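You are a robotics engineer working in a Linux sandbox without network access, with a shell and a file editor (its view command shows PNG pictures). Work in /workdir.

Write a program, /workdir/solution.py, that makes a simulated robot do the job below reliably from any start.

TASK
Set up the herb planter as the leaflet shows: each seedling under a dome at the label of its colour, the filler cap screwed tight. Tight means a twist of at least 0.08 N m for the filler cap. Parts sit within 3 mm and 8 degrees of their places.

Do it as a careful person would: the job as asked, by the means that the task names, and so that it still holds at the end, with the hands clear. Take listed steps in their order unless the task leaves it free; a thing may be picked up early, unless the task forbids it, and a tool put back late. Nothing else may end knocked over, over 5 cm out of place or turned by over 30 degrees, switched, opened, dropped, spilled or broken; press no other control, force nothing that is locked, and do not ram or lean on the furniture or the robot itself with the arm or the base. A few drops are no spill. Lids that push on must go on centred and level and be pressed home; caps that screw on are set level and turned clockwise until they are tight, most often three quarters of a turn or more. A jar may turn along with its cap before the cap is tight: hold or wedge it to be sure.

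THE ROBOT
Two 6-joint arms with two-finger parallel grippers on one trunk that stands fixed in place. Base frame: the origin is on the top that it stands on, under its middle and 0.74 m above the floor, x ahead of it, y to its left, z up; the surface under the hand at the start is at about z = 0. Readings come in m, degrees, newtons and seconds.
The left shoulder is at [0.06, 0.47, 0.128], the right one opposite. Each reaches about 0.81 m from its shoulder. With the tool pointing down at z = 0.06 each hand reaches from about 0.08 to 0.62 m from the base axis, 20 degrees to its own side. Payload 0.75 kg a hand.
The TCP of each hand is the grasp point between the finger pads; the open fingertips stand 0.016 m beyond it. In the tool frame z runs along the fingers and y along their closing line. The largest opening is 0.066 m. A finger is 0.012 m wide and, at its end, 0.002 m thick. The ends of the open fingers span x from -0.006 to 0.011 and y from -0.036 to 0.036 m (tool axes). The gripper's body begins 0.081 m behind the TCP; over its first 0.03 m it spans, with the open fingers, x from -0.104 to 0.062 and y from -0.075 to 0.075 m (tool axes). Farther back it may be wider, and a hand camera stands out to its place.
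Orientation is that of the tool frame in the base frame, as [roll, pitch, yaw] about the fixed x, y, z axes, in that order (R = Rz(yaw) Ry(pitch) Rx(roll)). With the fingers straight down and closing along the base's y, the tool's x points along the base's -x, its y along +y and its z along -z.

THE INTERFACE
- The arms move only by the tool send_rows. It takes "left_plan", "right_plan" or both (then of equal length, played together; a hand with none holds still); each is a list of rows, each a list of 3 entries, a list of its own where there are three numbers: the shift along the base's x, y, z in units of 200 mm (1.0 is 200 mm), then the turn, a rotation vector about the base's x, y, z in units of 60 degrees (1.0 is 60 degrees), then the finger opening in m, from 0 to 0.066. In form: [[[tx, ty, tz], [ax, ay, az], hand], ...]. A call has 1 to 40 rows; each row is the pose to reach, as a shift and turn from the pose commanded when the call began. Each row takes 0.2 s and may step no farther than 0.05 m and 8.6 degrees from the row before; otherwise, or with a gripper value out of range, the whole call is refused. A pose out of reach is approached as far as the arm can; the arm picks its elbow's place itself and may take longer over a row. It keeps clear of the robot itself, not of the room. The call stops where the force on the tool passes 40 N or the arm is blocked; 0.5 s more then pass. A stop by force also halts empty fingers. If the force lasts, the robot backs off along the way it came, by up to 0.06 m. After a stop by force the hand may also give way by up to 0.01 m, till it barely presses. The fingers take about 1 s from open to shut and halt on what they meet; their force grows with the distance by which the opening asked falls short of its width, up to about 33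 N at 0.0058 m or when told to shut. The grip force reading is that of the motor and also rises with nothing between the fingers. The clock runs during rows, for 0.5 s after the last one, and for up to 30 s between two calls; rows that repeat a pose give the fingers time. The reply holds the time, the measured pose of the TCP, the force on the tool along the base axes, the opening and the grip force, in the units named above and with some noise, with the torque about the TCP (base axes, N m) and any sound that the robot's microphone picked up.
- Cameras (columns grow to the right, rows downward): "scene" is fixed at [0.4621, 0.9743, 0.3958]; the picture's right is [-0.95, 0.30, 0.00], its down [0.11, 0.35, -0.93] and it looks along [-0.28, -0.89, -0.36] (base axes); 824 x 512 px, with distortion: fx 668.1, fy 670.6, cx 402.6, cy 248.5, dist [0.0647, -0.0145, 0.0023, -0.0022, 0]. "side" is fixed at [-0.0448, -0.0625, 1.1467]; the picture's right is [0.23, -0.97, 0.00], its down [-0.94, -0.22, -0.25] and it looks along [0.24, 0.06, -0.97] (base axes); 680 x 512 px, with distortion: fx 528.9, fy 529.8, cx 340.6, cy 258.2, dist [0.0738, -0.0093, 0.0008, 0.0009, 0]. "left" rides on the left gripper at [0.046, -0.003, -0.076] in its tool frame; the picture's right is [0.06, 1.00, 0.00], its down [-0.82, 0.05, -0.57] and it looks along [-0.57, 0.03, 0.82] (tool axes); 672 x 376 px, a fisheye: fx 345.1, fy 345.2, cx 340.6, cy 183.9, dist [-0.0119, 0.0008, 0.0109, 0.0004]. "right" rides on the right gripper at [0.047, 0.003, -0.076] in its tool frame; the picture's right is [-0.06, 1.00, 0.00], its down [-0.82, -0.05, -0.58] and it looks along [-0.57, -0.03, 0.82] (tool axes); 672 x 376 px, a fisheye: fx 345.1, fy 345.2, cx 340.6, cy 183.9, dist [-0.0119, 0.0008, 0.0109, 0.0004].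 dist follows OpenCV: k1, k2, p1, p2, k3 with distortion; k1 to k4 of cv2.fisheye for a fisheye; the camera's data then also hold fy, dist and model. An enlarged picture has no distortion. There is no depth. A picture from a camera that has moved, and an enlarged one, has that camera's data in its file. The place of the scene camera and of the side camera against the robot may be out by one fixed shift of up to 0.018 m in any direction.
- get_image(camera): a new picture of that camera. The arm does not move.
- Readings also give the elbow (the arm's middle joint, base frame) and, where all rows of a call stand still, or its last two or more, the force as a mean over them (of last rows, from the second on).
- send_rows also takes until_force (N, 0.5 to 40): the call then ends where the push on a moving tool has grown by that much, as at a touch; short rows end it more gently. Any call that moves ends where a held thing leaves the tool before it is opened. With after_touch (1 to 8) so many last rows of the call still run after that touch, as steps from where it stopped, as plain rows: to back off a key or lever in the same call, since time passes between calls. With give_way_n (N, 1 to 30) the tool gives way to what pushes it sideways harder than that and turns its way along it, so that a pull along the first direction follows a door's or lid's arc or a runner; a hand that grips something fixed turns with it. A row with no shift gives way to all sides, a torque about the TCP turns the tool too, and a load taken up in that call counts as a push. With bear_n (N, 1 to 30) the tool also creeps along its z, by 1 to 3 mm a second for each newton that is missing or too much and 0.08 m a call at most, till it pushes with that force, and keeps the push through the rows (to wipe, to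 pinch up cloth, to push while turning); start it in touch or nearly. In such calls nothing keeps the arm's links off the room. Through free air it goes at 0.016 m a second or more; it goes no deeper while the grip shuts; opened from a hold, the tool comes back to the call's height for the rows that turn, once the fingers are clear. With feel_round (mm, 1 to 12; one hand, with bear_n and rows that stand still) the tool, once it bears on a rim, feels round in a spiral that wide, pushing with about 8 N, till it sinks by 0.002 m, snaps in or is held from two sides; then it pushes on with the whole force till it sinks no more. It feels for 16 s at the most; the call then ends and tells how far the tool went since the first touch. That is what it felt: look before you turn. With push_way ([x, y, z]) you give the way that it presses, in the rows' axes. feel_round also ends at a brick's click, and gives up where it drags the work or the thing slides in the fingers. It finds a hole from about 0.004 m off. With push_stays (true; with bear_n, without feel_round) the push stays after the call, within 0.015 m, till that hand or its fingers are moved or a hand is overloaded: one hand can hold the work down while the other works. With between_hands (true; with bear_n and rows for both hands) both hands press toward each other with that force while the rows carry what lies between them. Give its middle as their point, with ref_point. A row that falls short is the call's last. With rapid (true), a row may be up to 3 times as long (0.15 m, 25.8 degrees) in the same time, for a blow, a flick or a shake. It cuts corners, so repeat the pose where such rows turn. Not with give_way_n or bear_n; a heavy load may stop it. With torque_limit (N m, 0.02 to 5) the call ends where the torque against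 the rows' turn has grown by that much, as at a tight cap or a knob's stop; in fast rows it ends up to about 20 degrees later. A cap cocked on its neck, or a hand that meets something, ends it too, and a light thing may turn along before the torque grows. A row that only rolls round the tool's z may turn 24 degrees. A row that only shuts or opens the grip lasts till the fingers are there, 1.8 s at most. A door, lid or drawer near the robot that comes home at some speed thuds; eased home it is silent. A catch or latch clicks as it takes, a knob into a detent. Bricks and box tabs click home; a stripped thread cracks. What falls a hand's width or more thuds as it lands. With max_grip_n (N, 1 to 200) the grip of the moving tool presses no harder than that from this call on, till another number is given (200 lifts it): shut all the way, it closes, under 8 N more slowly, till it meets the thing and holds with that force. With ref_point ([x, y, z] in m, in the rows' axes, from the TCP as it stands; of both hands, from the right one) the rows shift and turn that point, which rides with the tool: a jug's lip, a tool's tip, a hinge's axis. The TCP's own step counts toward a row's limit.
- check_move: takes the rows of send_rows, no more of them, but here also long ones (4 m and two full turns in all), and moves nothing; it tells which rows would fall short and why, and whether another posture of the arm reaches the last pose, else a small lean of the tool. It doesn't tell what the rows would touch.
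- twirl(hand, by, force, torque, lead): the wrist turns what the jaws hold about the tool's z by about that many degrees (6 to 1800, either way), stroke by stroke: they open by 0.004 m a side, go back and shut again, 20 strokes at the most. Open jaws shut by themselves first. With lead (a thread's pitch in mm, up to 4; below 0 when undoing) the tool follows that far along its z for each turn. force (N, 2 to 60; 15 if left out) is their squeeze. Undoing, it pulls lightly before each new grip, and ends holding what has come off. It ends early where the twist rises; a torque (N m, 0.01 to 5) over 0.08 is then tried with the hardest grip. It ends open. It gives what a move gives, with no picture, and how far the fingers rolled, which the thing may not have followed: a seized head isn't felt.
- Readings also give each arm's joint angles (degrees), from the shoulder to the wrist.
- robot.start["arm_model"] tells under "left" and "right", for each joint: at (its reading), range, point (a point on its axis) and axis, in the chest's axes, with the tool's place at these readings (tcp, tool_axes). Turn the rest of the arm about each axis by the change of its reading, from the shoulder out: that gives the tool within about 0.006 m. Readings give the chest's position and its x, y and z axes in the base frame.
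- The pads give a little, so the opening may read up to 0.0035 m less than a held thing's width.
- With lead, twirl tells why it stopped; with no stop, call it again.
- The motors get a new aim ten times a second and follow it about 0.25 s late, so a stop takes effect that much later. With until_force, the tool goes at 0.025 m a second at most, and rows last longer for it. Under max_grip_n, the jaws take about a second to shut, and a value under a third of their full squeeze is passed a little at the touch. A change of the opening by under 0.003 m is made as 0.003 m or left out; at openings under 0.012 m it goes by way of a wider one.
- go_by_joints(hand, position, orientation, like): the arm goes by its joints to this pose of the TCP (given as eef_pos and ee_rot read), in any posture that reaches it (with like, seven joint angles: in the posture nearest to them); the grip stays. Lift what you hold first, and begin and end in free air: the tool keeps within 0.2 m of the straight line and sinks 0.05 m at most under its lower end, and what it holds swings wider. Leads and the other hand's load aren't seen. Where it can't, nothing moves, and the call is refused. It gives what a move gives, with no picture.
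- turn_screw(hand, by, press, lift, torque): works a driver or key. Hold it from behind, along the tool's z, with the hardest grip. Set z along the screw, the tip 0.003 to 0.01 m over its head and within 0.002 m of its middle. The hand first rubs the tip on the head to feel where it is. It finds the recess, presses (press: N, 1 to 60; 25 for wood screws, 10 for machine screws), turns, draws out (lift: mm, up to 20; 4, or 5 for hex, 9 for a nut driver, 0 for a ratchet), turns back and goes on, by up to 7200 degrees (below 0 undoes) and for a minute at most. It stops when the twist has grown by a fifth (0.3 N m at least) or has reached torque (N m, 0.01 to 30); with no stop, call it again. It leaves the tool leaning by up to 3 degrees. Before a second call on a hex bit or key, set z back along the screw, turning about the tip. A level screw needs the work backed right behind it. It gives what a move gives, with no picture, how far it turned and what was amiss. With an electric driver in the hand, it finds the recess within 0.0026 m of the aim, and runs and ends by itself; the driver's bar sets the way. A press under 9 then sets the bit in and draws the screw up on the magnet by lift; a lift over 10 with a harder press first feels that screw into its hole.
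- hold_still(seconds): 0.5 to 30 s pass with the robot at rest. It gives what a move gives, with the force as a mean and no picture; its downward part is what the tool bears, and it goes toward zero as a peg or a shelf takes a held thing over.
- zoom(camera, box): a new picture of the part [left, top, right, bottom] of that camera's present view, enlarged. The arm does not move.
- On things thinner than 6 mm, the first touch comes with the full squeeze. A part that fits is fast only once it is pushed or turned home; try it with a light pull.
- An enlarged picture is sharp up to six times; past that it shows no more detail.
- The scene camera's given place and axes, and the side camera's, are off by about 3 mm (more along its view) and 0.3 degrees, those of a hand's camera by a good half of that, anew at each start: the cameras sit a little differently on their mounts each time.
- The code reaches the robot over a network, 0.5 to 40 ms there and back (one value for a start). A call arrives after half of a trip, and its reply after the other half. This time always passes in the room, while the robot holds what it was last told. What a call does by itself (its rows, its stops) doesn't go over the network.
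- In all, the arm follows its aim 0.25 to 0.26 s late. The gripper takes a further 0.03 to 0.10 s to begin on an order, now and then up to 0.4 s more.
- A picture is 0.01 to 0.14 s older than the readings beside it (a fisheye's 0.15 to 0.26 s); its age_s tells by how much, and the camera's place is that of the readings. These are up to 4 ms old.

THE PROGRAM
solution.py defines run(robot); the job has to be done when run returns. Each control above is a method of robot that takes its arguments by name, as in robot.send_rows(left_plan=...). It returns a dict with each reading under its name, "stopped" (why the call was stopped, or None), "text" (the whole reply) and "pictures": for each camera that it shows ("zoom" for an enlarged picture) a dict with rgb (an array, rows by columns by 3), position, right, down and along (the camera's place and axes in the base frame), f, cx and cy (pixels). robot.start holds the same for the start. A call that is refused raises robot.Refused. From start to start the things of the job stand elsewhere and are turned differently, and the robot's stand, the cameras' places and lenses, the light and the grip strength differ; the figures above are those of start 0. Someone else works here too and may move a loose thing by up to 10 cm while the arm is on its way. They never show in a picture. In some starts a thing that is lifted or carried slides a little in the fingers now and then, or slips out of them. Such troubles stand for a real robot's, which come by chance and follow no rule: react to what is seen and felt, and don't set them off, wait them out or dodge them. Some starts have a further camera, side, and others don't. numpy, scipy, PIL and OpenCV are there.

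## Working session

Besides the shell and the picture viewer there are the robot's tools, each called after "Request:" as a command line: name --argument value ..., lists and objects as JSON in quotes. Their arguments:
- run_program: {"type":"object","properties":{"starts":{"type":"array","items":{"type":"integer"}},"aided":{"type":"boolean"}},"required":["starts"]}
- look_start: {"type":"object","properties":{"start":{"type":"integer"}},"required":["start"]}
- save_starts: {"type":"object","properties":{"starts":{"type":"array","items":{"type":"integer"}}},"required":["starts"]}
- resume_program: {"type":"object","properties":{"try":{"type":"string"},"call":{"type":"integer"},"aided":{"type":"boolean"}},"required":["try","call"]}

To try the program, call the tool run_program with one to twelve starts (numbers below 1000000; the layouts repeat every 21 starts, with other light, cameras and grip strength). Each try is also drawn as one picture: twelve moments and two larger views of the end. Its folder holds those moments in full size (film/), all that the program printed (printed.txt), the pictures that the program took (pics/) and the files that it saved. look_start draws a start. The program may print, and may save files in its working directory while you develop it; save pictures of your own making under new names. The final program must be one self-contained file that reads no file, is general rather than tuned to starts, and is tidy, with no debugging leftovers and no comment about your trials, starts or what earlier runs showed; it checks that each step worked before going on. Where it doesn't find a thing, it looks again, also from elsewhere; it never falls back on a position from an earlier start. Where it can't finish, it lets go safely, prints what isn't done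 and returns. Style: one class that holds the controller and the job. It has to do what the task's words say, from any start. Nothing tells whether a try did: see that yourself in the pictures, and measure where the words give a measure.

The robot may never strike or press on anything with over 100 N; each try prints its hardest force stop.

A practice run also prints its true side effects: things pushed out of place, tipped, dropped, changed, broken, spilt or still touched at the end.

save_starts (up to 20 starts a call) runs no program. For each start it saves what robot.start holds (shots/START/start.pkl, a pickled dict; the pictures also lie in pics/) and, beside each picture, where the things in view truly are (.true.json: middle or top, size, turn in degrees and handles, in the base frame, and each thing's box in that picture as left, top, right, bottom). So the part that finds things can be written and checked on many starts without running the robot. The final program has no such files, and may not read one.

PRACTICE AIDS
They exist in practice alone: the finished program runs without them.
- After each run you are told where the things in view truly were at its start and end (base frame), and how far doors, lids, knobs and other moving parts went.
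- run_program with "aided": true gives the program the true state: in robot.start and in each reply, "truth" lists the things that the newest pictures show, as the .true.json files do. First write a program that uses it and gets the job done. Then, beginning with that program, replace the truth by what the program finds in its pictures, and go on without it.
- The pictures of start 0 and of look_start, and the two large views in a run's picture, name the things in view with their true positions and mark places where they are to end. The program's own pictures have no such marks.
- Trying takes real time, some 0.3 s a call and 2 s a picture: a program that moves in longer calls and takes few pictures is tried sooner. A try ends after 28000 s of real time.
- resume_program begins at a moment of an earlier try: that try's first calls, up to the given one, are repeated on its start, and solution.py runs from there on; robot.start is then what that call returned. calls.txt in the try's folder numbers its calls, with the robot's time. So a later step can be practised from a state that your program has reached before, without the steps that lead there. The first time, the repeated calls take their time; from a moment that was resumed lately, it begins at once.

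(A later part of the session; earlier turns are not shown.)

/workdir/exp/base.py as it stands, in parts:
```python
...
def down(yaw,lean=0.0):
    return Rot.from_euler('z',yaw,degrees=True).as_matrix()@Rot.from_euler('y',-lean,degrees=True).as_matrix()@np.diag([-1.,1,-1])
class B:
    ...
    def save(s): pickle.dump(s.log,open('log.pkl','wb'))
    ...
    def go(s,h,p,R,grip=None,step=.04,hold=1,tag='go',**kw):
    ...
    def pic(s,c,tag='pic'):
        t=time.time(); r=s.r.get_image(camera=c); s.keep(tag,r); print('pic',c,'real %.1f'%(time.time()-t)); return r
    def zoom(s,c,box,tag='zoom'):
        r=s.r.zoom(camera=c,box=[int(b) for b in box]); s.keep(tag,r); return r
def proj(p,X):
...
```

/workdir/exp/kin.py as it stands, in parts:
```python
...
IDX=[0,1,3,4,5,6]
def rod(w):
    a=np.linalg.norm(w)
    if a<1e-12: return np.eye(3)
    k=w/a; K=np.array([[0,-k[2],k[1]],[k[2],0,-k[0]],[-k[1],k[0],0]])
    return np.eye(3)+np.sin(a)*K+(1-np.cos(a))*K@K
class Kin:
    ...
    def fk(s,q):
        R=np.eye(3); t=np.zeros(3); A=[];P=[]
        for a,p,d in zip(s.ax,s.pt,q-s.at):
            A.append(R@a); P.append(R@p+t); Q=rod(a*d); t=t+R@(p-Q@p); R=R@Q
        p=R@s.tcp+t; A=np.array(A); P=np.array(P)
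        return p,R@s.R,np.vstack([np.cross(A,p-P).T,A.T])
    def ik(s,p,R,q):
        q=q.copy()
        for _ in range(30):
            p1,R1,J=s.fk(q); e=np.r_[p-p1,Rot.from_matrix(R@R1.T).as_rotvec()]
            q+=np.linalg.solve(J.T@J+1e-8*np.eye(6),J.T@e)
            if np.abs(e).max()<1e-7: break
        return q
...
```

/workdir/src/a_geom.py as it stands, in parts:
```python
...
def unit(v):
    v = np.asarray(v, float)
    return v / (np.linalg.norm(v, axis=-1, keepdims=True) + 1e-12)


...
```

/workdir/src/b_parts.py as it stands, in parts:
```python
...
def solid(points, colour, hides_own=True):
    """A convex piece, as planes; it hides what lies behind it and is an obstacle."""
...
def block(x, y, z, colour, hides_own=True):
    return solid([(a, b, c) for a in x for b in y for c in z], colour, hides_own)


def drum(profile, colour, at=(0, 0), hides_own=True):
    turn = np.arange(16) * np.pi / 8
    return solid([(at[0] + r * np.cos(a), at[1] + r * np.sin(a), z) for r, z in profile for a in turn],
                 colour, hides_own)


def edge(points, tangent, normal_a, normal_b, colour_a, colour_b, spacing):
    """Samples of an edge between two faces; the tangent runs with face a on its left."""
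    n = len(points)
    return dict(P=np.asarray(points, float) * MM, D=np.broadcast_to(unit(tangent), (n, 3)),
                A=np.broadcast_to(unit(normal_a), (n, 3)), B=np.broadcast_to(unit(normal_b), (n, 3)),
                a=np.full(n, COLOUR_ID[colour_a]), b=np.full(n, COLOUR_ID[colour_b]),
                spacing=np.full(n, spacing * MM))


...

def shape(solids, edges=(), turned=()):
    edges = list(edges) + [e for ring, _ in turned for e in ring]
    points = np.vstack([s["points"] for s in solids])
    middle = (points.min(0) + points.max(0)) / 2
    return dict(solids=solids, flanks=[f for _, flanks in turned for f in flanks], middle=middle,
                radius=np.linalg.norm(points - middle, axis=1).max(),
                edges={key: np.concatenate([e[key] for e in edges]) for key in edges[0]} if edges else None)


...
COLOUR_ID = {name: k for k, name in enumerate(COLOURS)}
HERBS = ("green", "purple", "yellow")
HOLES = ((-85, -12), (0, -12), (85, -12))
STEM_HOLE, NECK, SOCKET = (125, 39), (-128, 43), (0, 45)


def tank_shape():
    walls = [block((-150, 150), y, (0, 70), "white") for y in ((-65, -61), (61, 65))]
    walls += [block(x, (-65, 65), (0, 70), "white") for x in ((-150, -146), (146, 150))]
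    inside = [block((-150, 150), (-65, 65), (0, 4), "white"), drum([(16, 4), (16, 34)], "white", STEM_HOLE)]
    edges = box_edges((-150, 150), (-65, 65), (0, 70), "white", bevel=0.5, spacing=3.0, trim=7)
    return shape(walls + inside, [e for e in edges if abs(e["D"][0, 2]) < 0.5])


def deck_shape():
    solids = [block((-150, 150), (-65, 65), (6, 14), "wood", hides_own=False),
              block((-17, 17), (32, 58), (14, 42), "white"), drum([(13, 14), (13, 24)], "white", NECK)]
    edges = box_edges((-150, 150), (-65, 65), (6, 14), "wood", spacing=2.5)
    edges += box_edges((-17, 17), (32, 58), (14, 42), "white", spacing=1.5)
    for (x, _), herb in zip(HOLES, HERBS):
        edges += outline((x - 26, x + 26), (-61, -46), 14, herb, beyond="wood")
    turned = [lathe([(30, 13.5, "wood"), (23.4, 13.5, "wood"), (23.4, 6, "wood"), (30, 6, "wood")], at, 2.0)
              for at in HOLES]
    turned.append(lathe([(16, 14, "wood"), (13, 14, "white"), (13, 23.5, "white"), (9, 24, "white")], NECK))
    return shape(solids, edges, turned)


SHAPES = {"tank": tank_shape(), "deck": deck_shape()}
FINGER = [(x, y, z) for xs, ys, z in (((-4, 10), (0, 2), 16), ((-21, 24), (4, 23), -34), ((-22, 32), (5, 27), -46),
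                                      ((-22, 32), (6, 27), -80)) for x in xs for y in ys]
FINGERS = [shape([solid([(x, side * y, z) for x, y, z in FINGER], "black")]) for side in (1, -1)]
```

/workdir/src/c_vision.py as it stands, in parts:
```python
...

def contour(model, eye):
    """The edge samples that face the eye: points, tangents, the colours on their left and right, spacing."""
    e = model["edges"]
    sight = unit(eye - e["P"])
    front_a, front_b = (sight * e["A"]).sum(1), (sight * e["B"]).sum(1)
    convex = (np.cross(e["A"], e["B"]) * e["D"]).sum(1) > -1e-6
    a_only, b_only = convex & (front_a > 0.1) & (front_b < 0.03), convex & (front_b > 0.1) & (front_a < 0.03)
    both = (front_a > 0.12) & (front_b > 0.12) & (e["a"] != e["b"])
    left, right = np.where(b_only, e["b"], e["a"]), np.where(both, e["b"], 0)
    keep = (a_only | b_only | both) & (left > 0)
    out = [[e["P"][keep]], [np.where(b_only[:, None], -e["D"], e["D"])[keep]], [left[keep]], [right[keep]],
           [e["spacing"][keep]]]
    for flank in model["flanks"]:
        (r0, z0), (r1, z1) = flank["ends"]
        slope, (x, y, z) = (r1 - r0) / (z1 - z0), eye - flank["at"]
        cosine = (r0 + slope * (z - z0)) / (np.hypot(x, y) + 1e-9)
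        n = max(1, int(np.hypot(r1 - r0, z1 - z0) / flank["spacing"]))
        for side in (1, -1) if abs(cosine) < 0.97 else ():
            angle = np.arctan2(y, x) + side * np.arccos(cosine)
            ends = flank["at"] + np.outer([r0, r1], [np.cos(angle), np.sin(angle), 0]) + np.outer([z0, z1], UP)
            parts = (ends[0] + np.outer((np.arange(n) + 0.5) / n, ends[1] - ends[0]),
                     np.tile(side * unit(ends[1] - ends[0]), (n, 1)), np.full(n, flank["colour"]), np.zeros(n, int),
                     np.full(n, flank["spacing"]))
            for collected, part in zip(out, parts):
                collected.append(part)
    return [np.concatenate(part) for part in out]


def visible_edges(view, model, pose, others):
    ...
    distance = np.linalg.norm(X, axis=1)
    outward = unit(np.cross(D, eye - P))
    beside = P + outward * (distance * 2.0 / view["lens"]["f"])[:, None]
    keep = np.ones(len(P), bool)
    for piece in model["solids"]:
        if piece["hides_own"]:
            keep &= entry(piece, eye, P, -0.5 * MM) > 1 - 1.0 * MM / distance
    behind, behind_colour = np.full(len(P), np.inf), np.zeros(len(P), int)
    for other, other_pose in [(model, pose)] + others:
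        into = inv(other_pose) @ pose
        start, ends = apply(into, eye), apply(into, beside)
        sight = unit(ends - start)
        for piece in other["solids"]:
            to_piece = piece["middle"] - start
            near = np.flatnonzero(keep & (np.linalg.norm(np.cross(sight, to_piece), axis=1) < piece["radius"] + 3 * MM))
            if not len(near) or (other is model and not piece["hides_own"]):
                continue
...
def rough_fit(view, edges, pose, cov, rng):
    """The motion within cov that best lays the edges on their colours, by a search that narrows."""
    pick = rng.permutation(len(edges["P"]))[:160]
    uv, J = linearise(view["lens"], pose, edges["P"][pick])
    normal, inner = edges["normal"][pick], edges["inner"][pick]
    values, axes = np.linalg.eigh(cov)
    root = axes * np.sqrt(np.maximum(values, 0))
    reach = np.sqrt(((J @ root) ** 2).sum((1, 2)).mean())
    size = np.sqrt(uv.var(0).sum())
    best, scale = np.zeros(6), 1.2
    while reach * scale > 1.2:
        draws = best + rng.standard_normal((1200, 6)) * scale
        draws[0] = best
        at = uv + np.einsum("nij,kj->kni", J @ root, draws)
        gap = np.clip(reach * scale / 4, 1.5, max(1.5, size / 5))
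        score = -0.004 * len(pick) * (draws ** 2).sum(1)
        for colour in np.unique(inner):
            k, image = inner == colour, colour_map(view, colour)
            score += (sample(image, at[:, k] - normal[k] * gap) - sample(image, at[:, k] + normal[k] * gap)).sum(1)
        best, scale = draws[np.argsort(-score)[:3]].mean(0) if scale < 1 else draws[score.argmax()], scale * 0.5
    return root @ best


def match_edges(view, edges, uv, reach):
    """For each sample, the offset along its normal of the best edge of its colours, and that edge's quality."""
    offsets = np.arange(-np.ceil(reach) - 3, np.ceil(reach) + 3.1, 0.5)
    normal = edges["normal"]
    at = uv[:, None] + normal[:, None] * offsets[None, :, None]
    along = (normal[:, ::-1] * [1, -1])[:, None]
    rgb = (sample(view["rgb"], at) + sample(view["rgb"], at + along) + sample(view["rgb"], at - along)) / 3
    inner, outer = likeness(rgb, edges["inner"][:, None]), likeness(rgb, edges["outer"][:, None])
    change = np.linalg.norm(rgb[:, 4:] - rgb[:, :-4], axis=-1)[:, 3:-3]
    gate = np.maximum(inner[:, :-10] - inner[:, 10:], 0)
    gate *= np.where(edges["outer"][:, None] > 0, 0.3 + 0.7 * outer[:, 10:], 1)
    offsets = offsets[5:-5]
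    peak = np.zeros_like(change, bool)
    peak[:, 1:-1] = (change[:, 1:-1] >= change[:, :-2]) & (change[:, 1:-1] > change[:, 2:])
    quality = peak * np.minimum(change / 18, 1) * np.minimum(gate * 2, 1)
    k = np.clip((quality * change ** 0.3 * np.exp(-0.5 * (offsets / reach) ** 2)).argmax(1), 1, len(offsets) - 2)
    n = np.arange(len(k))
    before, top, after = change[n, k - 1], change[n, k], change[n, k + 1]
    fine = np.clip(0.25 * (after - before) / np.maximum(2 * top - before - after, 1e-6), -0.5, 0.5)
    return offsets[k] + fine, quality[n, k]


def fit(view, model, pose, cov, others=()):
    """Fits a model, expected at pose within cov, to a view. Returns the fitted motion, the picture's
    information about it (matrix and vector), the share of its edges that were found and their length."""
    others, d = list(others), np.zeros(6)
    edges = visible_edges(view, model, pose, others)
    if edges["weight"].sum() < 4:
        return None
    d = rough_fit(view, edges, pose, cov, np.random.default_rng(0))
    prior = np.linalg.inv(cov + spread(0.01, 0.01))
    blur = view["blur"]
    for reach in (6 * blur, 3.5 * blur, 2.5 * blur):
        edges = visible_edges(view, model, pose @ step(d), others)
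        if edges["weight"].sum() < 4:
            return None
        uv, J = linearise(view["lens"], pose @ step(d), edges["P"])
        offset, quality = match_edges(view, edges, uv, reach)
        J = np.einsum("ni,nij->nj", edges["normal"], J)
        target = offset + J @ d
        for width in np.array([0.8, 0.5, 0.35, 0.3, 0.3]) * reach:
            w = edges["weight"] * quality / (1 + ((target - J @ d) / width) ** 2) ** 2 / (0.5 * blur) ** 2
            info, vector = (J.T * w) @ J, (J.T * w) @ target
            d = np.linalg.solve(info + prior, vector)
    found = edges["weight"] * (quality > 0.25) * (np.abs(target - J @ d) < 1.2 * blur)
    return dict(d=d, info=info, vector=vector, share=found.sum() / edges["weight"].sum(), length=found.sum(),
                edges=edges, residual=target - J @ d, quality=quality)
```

View /workdir/tmp/a.png

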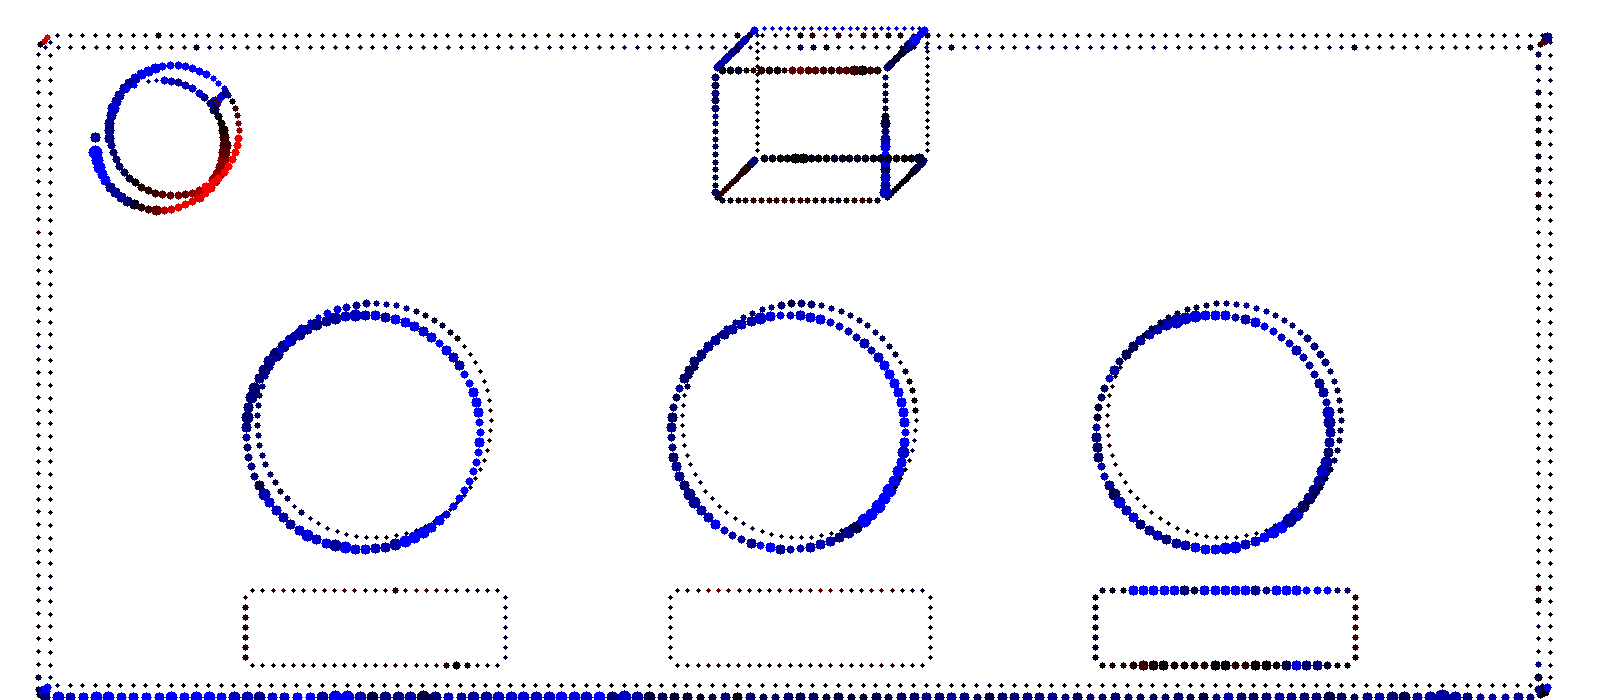

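```bash
cd /workdir
python3 - <<'E'
import re
s=open('src/b_parts.py').read()
a=s.index('def edge('); b=s.index('def shape(')
s=s[:a]+'''def edge(points, tangent, face_a, face_b, spacing, crease=False):
    """Samples of an edge between two faces, each given as (normal, colour, width). The tangent runs with
    face a on its left. A crease shows by shading alone, face a being the brighter."""
    n = len(points)
    return dict(P=np.asarray(points, float) * MM, D=np.broadcast_to(unit(tangent), (n, 3)),
                A=np.broadcast_to(unit(face_a[0]), (n, 3)), B=np.broadcast_to(unit(face_b[0]), (n, 3)),
                a=np.full(n, COLOUR_ID[face_a[1]]), b=np.full(n, COLOUR_ID[face_b[1]]),
                width_a=np.full(n, face_a[2] * MM), width_b=np.full(n, face_b[2] * MM),
                spacing=np.full(n, spacing * MM), crease=np.full(n, crease))


def line(start, end, face_a, face_b, spacing=1.5, trim=1.5, crease=False):
    start, end = np.array(start, float), np.array(end, float)
    length, tangent = np.linalg.norm(end - start), unit(end - start)
    along = np.linspace(trim, length - trim, max(2, int((length - 2 * trim) / spacing) + 1))
    return edge(start + along[:, None] * tangent, tangent, face_a, face_b, spacing, crease)


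def sides(x, y):
    """Start, end and outward normal of a rectangle's sides, anticlockwise."""
    corners = np.array([(x[0], y[0], 0), (x[1], y[0], 0), (x[1], y[1], 0), (x[0], y[1], 0)], float)
    return [(p, q, unit(np.cross(q - p, UP))) for p, q in zip(corners, np.roll(corners, -1, 0))]


def box_edges(x, y, z, colour, bevel=0.0, crease=False, upright=True, **options):
    """The edges of a box; bevel sets them in where the box's own are rounded off."""
    x, y, z = [(lo + bevel, hi - bevel) for lo, hi in (x, y, z)]
    edges, height = [], z[1] - z[0]
    for p, q, out in sides(x, y):
        edges.append(line(p + UP * z[1], q + UP * z[1], (UP, colour, 50), (out, colour, height), crease=crease, **options))
        edges.append(line(p + UP * z[0], q + UP * z[0], (out, colour, height), (-UP, colour, 50), **options))
        if upright:
            edges.append(line(p + UP * z[0], p + UP * z[1], (np.cross(out, UP), colour, 50), (out, colour, 50), **options))
    return edges


def lathe(profile, at=(0, 0), spacing=1.5, skip=(), creases=()):
    """Edges and flanks of a turned shape. Its profile (r, z, colour of the stretch that follows) runs
    up the outside and down the inside; skip and creases are indices of its points."""
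    at = np.array([at[0], at[1], 0.0])
    stretch = [np.subtract(q[:2], p[:2]) for p, q in zip(profile, profile[1:])]
    edges, flanks = [], []
    for k, (r, z, colour) in enumerate(profile[:-1]):
        r1, z1 = profile[k + 1][:2]
        if z1 > z and colour != "none":
            flanks.append(dict(at=at * MM, ends=np.array([[r, z], [r1, z1]]) * MM, colour=COLOUR_ID[colour],
                               spacing=spacing * MM))
        if k == 0 or k in skip:
            continue
        turn = np.linspace(0, 2 * np.pi, int(2 * np.pi * r / spacing), endpoint=False)
        out = np.stack([np.cos(turn), np.sin(turn), 0 * turn], 1)
        after, before = [(out * stretch[j][1] - UP * stretch[j][0], profile[j][2], np.linalg.norm(stretch[j]))
                         for j in (k, k - 1)]
        way, faces = (1, (after, before)) if stretch[k][1] >= 0 else (-1, (before, after))
        edges.append(edge(at + out * r + UP * z, way * np.cross(UP, out), *faces, spacing, k in creases))
    return edges, flanks


'''+s[b:s.index('def tank_shape')].replace('(125, 39), (-128, 43)','(124.5, 39), (-127, 42)')+'''def tank_shape():
    solids = [block((-150, 150), y, (0, 70), "white") for y in ((-65, -61), (61, 65))]
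    solids += [block(x, (-65, 65), (0, 70), "white") for x in ((-150, -146), (146, 150))]
    solids += [block((-150, 150), (-65, 65), (0, 4), "white"), drum([(16, 4), (16, 34)], "white", STEM_HOLE)]
    return shape(solids, box_edges((-150, 150), (-65, 65), (0, 70), "white", 0.5, upright=False, spacing=3.0, trim=7))


def deck_shape(labels=()):
    solids = [block((-150, 150), (-65, 65), (6, 14), "wood", hides_own=False),
              block((-17, 17), (32, 58), (14, 42), "white"), drum([(13, 14), (13, 24)], "white", NECK)]
    edges = box_edges((-150, 150), (-65, 65), (6, 14), "wood", crease=True, upright=False, spacing=2.5)
    edges += box_edges((-17, 17), (32, 58), (14, 42), "white", 0.2)
    for (x, _), herb in zip(HOLES, labels):
        edges += [line(p + 14 * UP, q + 14 * UP, (UP, herb, 15), (UP, "wood", 15), spacing=2.0)
                  for p, q, _ in sides((x - 26, x + 26), (-61, -46))]
    turned = [lathe([(40, 13.5, "wood"), (23.5, 13.5, "wood"), (23.5, 6, "none")], at, 2.0) for at in HOLES]
    turned.append(lathe([(20, 14, "wood"), (5.5, 14, "wood"), (5.5, 6, "none")], STEM_HOLE, 1.0, creases=(1,)))
    turned.append(lathe([(13, 14, "white"), (13, 23.5, "white"), (9, 23.5, "white"), (9, 14, "none")], NECK,
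                        creases=(2,)))
    return shape(solids, edges, turned)


def float_shape():
    return shape([drum([(12, 0), (12, 18)], "cork"), drum([(4, 18), (4, 84), (2, 89)], "red")], [],
                 [lathe([(0, 0.3, "cork"), (11.8, 0.3, "cork"), (11.8, 17.7, "cork"), (4, 18, "red"), (4, 84, "red"),
                         (2, 89, "red"), (0, 89, "none")], spacing=1.0, skip=(4,))])


def cap_shape():
    return shape([drum([(17, 0), (17, 16)], "blue")], [],
                 [lathe([(0, 0, "blue"), (16.8, 0, "blue"), (16.8, 15.5, "blue"), (0, 15.5, "none")], spacing=1.0)])


def cup_shape():
    solids = [drum([(17.3, 0), (21.7, 35)], "black"), drum([(29, 35), (29, 38)], "black"),
              drum([(25.3, 38), (25.3, 46), (24, 48)], "black")]
    profile = [(0, 0), (17.3, 0), (21.7, 35), (29, 35), (29, 38), (25.3, 38), (25.3, 46), (24, 48), (21, 48)]
    return shape(solids, [], [lathe([(r, z, "black") for r, z in profile])])


def seedling_shape(herb):
    solids = [drum([(14.5, 0), (19, 52)], "soil"), drum([(4, 52), (14, 66), (14, 73), (6, 79)], "none")]
    profile = [(0, 0, "soil"), (14.5, 0, "soil"), (17.9, 38, herb), (19.1, 51, "soil"), (19, 52, "soil"), (0, 52, "none")]
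    return shape(solids, [], [lathe(profile, spacing=1.0)])


def dome_shape():
    glass = [(29, 0), (29, 40), (26.5, 49), (20, 55), (7, 58)]
    solids = [drum(glass, "glass", hides_own=False), drum([(7, 58), (7, 69)], "white")]
    return shape(solids, [], [lathe([(0, 0, "glass")] + [(r, z, "glass") for r, z in glass]),
                              lathe([(0, 57, "white"), (7, 57, "white"), (6.9, 68.5, "white"), (0, 68.5, "none")],
                                    spacing=0.8)])


def post_shape():
    size = (-10, 10), (-6, 6), (0, 160)
    return shape([block(*size, "steel")], box_edges(*size, "steel", 0.1, trim=1.0))


def hood_shape():
    boxes = [(((-17, 17), (-13, 13), (0, 30)), 0.2), (((-12, 12), (-42, -13), (0, 14)), 0.4),
             (((-115, 115), (-72, -42), (0, 14)), 0.8)]
    return shape([block(*size, "white") for size, _ in boxes],
                 [e for size, bevel in boxes for e in box_edges(*size, "white", bevel, trim=1.5 + 2 * bevel)])


def holder_shape(size, colour):
    return shape([block(*size, colour)], box_edges(*size, colour, 0.2, spacing=2.0))


def finger_shape(side):
    """One finger, its inner tip edge in the plane y = 0 of the tool."""
    hull = [(x, side * y, z) for xs, ys, z in (((-4, 10), (0, 2), 16), ((-21, 24), (4, 23), -34),
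                                               ((-22, 32), (5, 27), -46), ((-22, 32), (6, 27), -80))
            for x in xs for y in ys]
    return shape([solid(hull, "black", hides_own=False)])


SHAPES = {"tank": tank_shape(), "deck": deck_shape(), "float": float_shape(), "cap": cap_shape(), "cup": cup_shape(),
          "dome": dome_shape(), "post": post_shape(), "hood": hood_shape(),
          "stand": holder_shape(((-35, 35), (-35, 35), (0, 28)), "wood"),
          "tray": holder_shape(((-110, 110), (-25, 25), (0, 24)), "black"),
          **{herb: seedling_shape(herb) for herb in HERBS}}
FINGERS = [finger_shape(1), finger_shape(-1)]


'''
open('src/b_parts.py','w').write(s)
s=open('src/c_vision.py').read()
a=s.index('def contour('); b=s.index('    for flank in model["flanks"]')
s=s[:a]+'''def contour(model, eye, focal):
    """The edge samples that face the eye: points, tangents, the colours on their left and right, and the
    length that each stands for, which is cut down where a thin face brings another edge close."""
    e = model["edges"]
    distance = np.linalg.norm(eye - e["P"], axis=1)
    front_a, front_b = [((eye - e["P"]) * e[normal]).sum(1) / distance for normal in "AB"]
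    seen_a, seen_b = front_a * e["width_a"] * focal / distance, front_b * e["width_b"] * focal / distance
    convex = (np.cross(e["A"], e["B"]) * e["D"]).sum(1) > -1e-6
    a_only, b_only = convex & (seen_a > 0.5) & (seen_b <= 0.5), convex & (seen_b > 0.5) & (seen_a <= 0.5)
    both = (seen_a > 1) & (seen_b > 1) & ((e["a"] != e["b"]) | e["crease"])
    left, right = np.where(b_only, e["b"], e["a"]), np.where(both, e["b"], 0)
    narrowest = np.where(both, np.minimum(seen_a, seen_b), np.maximum(seen_a, seen_b))
    length = e["spacing"] * np.where((narrowest < 4) & (e["a"] != COLOUR_ID["black"]), 0.15, 1.0)
    keep = (a_only | b_only | both) & (left > 0)
    out = [[part[keep]] for part in (e["P"], np.where(b_only[:, None], -e["D"], e["D"]), left, right, length)]
'''+s[b:]
s=s.replace('contour(model, eye)\n','contour(model, eye, view["lens"]["f"] / view["blur"])\n')
s=s.replace('''    gate *= np.where(edges["outer"][:, None] > 0, 0.3 + 0.7 * outer[:, 10:], 1)
''','''    gate *= np.where(edges["outer"][:, None] > 0, outer[:, 10:], 1)
    darker = 1 - rgb[:, 10:].sum(-1) / (rgb[:, :-10].sum(-1) + 1)
    gate = np.where((edges["outer"] == edges["inner"])[:, None], inner[:, :-10] * np.clip(4 * darker, 0, 1), gate)
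''')
s=s.replace('''    pick = rng.permutation(len(edges["P"]))[:160]
''','''    pick = rng.permutation(np.flatnonzero(edges["inner"] != edges["outer"]))[:160]
''').replace('(6 * blur, 3.5 * blur, 2.5 * blur)','(6 * blur, 3 * blur, 1.8 * blur)').replace('[0.8, 0.5, 0.35, 0.3, 0.3]','[0.8, 0.6, 0.45, 0.4, 0.4]')
s=s.replace('''        for other, other_pose in''','''        for other, other_pose in''')
open('src/c_vision.py','w').write(s)
E
cat exp/base.py exp/kin.py > solution.py; cat >> solution.py <<'E'
import builtins
def run(robot):
    global print
    print=lambda *a,**k:None
    b=B(robot); rng=np.random.default_rng(1)
    b.go('right',[.3,-.5,.28],down(0)); b.go('left',[.3,.45,.28],down(0))
    seen={}
    for t in b.truth:
        n=t['name']
        if 'holder' in n or n in seen: continue
        seen[n]=1; c=np.array(t['centre']); a=np.radians(t['yaw']); Rz=rod(np.array([0,0,a]))
        pts=[c]
        if 'deck' in n: pts=[c+Rz@np.array(o) for o in ([-.11,.02,0],[0,.02,0],[.11,.02,0])]
        if 'tank' in n: pts=[c+Rz@np.array([.12,.035,0])]
        if 'post' in n: pts=[c+[0,0,.04]]
        for c in pts:
            h='left' if c[1]>0 else 'right'; s=1 if h=='left' else -1; K=Kin(robot.start['arm_model'][h]); k=0; y0=rng.uniform(0,360)
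            for tries in range(400):
                yaw=y0+k*120+rng.uniform(-1,1)*min(180,20+tries*2); yaw=(yaw+180)%360-180; lean=rng.uniform(-15,25); z=.21 if 'post' in n else .13 if 'tank' not in n else .15
                R=down(yaw,lean); cam=R@np.array([.046,0,-.076]); look=R@np.array([-.36,0,.93]); P=c-look/abs(look[2])*(z+cam[2]-c[2])-cam
                if P[0]>.5 or P[0]<.1 or P[1]<-.55 or np.hypot(P[0]-.06,P[1]-.47*s)<.2 or (P[0]>.42 and abs(yaw)<60 and abs(P[1])<.3): continue
                pp=[u for u in b.truth if u['name']=='lamp post'][0]['centre']
                if 'post' not in n and np.hypot(P[0]-pp[0],P[1]-pp[1])<.11: continue
                q=K.ik(P,R,np.radians(b.last[h+'_joint angles'])[IDX]); d=np.degrees(q)
                if np.linalg.norm(K.fk(q)[0]-P)>1e-4 or not(35<d[2]<150) or abs(d[5])>160 or not 25<d[4]<118: continue
                q0=np.radians(b.last[h+'_joint angles'])[IDX]; p0,R0=b.cmd[h]
                b.go(h,[p0[0],p0[1],max(p0[2],.2)],R0,hold=0)
                pm,Rm,_=K.fk((q+q0)/2); b.go(h,[pm[0],pm[1],.21],Rm,hold=0); b.go(h,[P[0],P[1],max(P[2],.2)],R,hold=0)
                b.go(h,P,R,hold=2); r=b.pic(h,tag=n); u,v=proj(r['pictures'][h],c)[0]
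                w=130; b.zoom(h,[max(0,u-w),max(0,v-w*.6),u+w,max(0,v-w*.6)+1.2*w],tag=n+' zoom'); k+=1
                if k==3: break
            p0,R0=b.cmd[h]; b.go(h,[p0[0],p0[1],max(p0[2],.2)],R0,hold=0)
            q0=np.radians(b.last[h+'_joint angles'])[IDX]; q=K.ik(np.array([.3,.45*s,.28]),down(0),np.radians(robot.start[h+'_joint angles'])[IDX]); pm,Rm,_=K.fk((q+q0)/2); b.go(h,[pm[0],pm[1],.25],Rm,hold=0)
            b.go(h,[.3,.45*s,.28],down(0),hold=0)
    b.save()
E
```

```text
(no output)
```

Request:
run_program --starts '[0,16]' --aided true

```text
start 0: the program ran to its end; ended at 291 s after 257 calls; force stops 0; side effects: none; picture: runs/007_start0/film.png
truly, at the start (base frame, m): planter tank middle [0.218, 0.074, 0.035], turned -94.0 degrees; level float middle [0.525, -0.233, 0.045], turned 39.0 degrees; planter deck middle [0.384, 0.065, 0.021], turned -91.0 degrees; planting cup middle [0.071, 0.277, 0.024], turned -131.0 degrees; basil seedling middle [0.31, 0.299, 0.044], turned -90.0 degrees; seedling dome middle [0.275, -0.158, 0.035], turned -106.0 degrees; planting cup middle [0.178, 0.311, 0.024], turned 155.0 degrees; shiso seedling middle [0.328, 0.536, 0.04], turned -144.0 degrees; seedling dome middle [0.171, -0.136, 0.035], turned -81.0 degrees; planting cup middle [0.217, 0.411, 0.024], turned 12.0 degrees; chive seedling middle [0.31, 0.45, 0.044], turned -136.0 degrees; seedling dome middle [0.051, -0.32, 0.035], turned -74.0 degrees; lamp post middle [0.289, -0.376, 0.084], turned -126.0 degrees; lamp hood middle [0.423, 0.374, 0.015], turned -91.0 degrees; filler cap middle [0.367, -0.197, 0.008], turned -136.0 degrees; post holder middle [0.289, -0.376, 0.014], turned -126.0 degrees
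truly, at the end (base frame, m): planter tank middle [0.218, 0.074, 0.035], turned -94.0 degrees; level float middle [0.525, -0.233, 0.045], turned 39.0 degrees; planter deck middle [0.384, 0.065, 0.021], turned -91.0 degrees; planting cup middle [0.071, 0.277, 0.024], turned -131.0 degrees; basil seedling middle [0.31, 0.299, 0.044], turned -90.0 degrees; seedling dome middle [0.275, -0.158, 0.035], turned -106.0 degrees; planting cup middle [0.178, 0.311, 0.024], turned 155.0 degrees; shiso seedling middle [0.328, 0.536, 0.04], turned -144.0 degrees; seedling dome middle [0.171, -0.136, 0.035], turned -81.0 degrees; planting cup middle [0.217, 0.411, 0.024], turned 12.0 degrees; chive seedling middle [0.31, 0.45, 0.044], turned -136.0 degrees; seedling dome middle [0.051, -0.32, 0.035], turned -74.0 degrees; lamp post middle [0.289, -0.376, 0.084], turned -126.0 degrees; lamp hood middle [0.423, 0.374, 0.015], turned -91.0 degrees; filler cap middle [0.367, -0.197, 0.008], turned -136.0 degrees; seedling holder middle [0.31, 0.374, 0.012], turned -90.0 degrees

start 16: the program ran to its end; ended at 322 s after 275 calls; force stops 0; side effects: none; picture: runs/007_start16/film.png
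truly, at the start (base frame, m): planter tank middle [0.226, -0.092, 0.035], turned -99.0 degrees; level float middle [0.38, -0.319, 0.045], turned -91.0 degrees; planter deck middle [0.404, -0.066, 0.021], turned -91.0 degrees; planting cup middle [0.077, 0.139, 0.024], turned -36.0 degrees; basil seedling middle [0.363, 0.161, 0.044], turned -92.0 degrees; seedling dome middle [0.219, -0.303, 0.035], turned -90.0 degrees; planting cup middle [0.271, 0.159, 0.024], turned -7.0 degrees; shiso seedling middle [0.184, 0.286, 0.04], turned -133.0 degrees; seedling dome middle [0.299, -0.395, 0.035], turned -91.0 degrees; planting cup middle [0.208, 0.388, 0.024], turned -83.0 degrees; chive seedling middle [0.365, 0.236, 0.044], turned -22.0 degrees; seedling dome middle [0.217, -0.438, 0.035], turned 70.0 degrees; lamp post middle [0.416, -0.468, 0.084], turned -102.0 degrees; lamp hood middle [0.515, 0.259, 0.015], turned -90.0 degrees; filler cap middle [0.435, -0.343, 0.008], turned -133.0 degrees; seedling holder middle [0.365, 0.236, 0.012], turned -92.0 degrees
truly, at the end (base frame, m): planter tank middle [0.226, -0.092, 0.035], turned -99.0 degrees; level float middle [0.38, -0.319, 0.045], turned -91.0 degrees; planter deck middle [0.404, -0.066, 0.021], turned -91.0 degrees; planting cup middle [0.077, 0.139, 0.024], turned -36.0 degrees; basil seedling middle [0.363, 0.161, 0.044], turned -92.0 degrees; seedling dome middle [0.219, -0.303, 0.035], turned -90.0 degrees; planting cup middle [0.271, 0.159, 0.024], turned -7.0 degrees; shiso seedling middle [0.184, 0.286, 0.04], turned -133.0 degrees; seedling dome middle [0.299, -0.395, 0.035], turned -91.0 degrees; planting cup middle [0.208, 0.388, 0.024], turned -83.0 degrees; chive seedling middle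 [0.365, 0.236, 0.044], turned -22.0 degrees; seedling dome middle [0.217, -0.438, 0.035], turned 70.0 degrees; lamp post middle [0.416, -0.468, 0.084], turned -102.0 degrees; lamp hood middle [0.515, 0.259, 0.015], turned -90.0 degrees; filler cap middle [0.435, -0.343, 0.008], turned -133.0 degrees; post holder middle [0.416, -0.468, 0.014], turned -102.0 degrees
```

```bash
cd /workdir && ls -la && wc -l src/* exp/* && ls runs
```

```text
total 56
drwxr-xr-x 10 agent agent 4096 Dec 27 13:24 .
drwxr-xr-x 22 root  root  4096 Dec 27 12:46 ..
drwx------  3 agent agent 4096 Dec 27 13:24 .config
drwxr-xr-x  2 agent agent 4096 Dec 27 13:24 exp
-rw-r--r--  1 agent agent  637 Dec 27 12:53 mont.py
drwxr-xr-x  2 agent agent 4096 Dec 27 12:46 pics
drwxr-xr-x 11 agent agent 4096 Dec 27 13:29 runs
drwxr-xr-x 22 agent agent 4096 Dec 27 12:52 shots
-rw-r--r--  1 agent agent 6376 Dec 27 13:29 solution.py
drwxr-xr-x  2 agent agent 4096 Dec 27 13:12 src
drwxr-xr-x  3 agent agent 4096 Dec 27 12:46 start0
drwxr-xr-x  2 agent agent 4096 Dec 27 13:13 tmp
  136 src/a_geom.py
  197 src/b_parts.py
  195 src/c_vision.py
   10 exp/an1.py
   47 exp/base.py
   18 exp/cal1.py
   32 exp/cal2.py
   14 exp/cal3.py
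   26 exp/kin.py
   20 exp/rect.py
   16 exp/vtest.py
  711 total
002_start0
003_start0
004_start5
005_start0
006_start0
006_start12
006_start8
007_start0
007_start16
```

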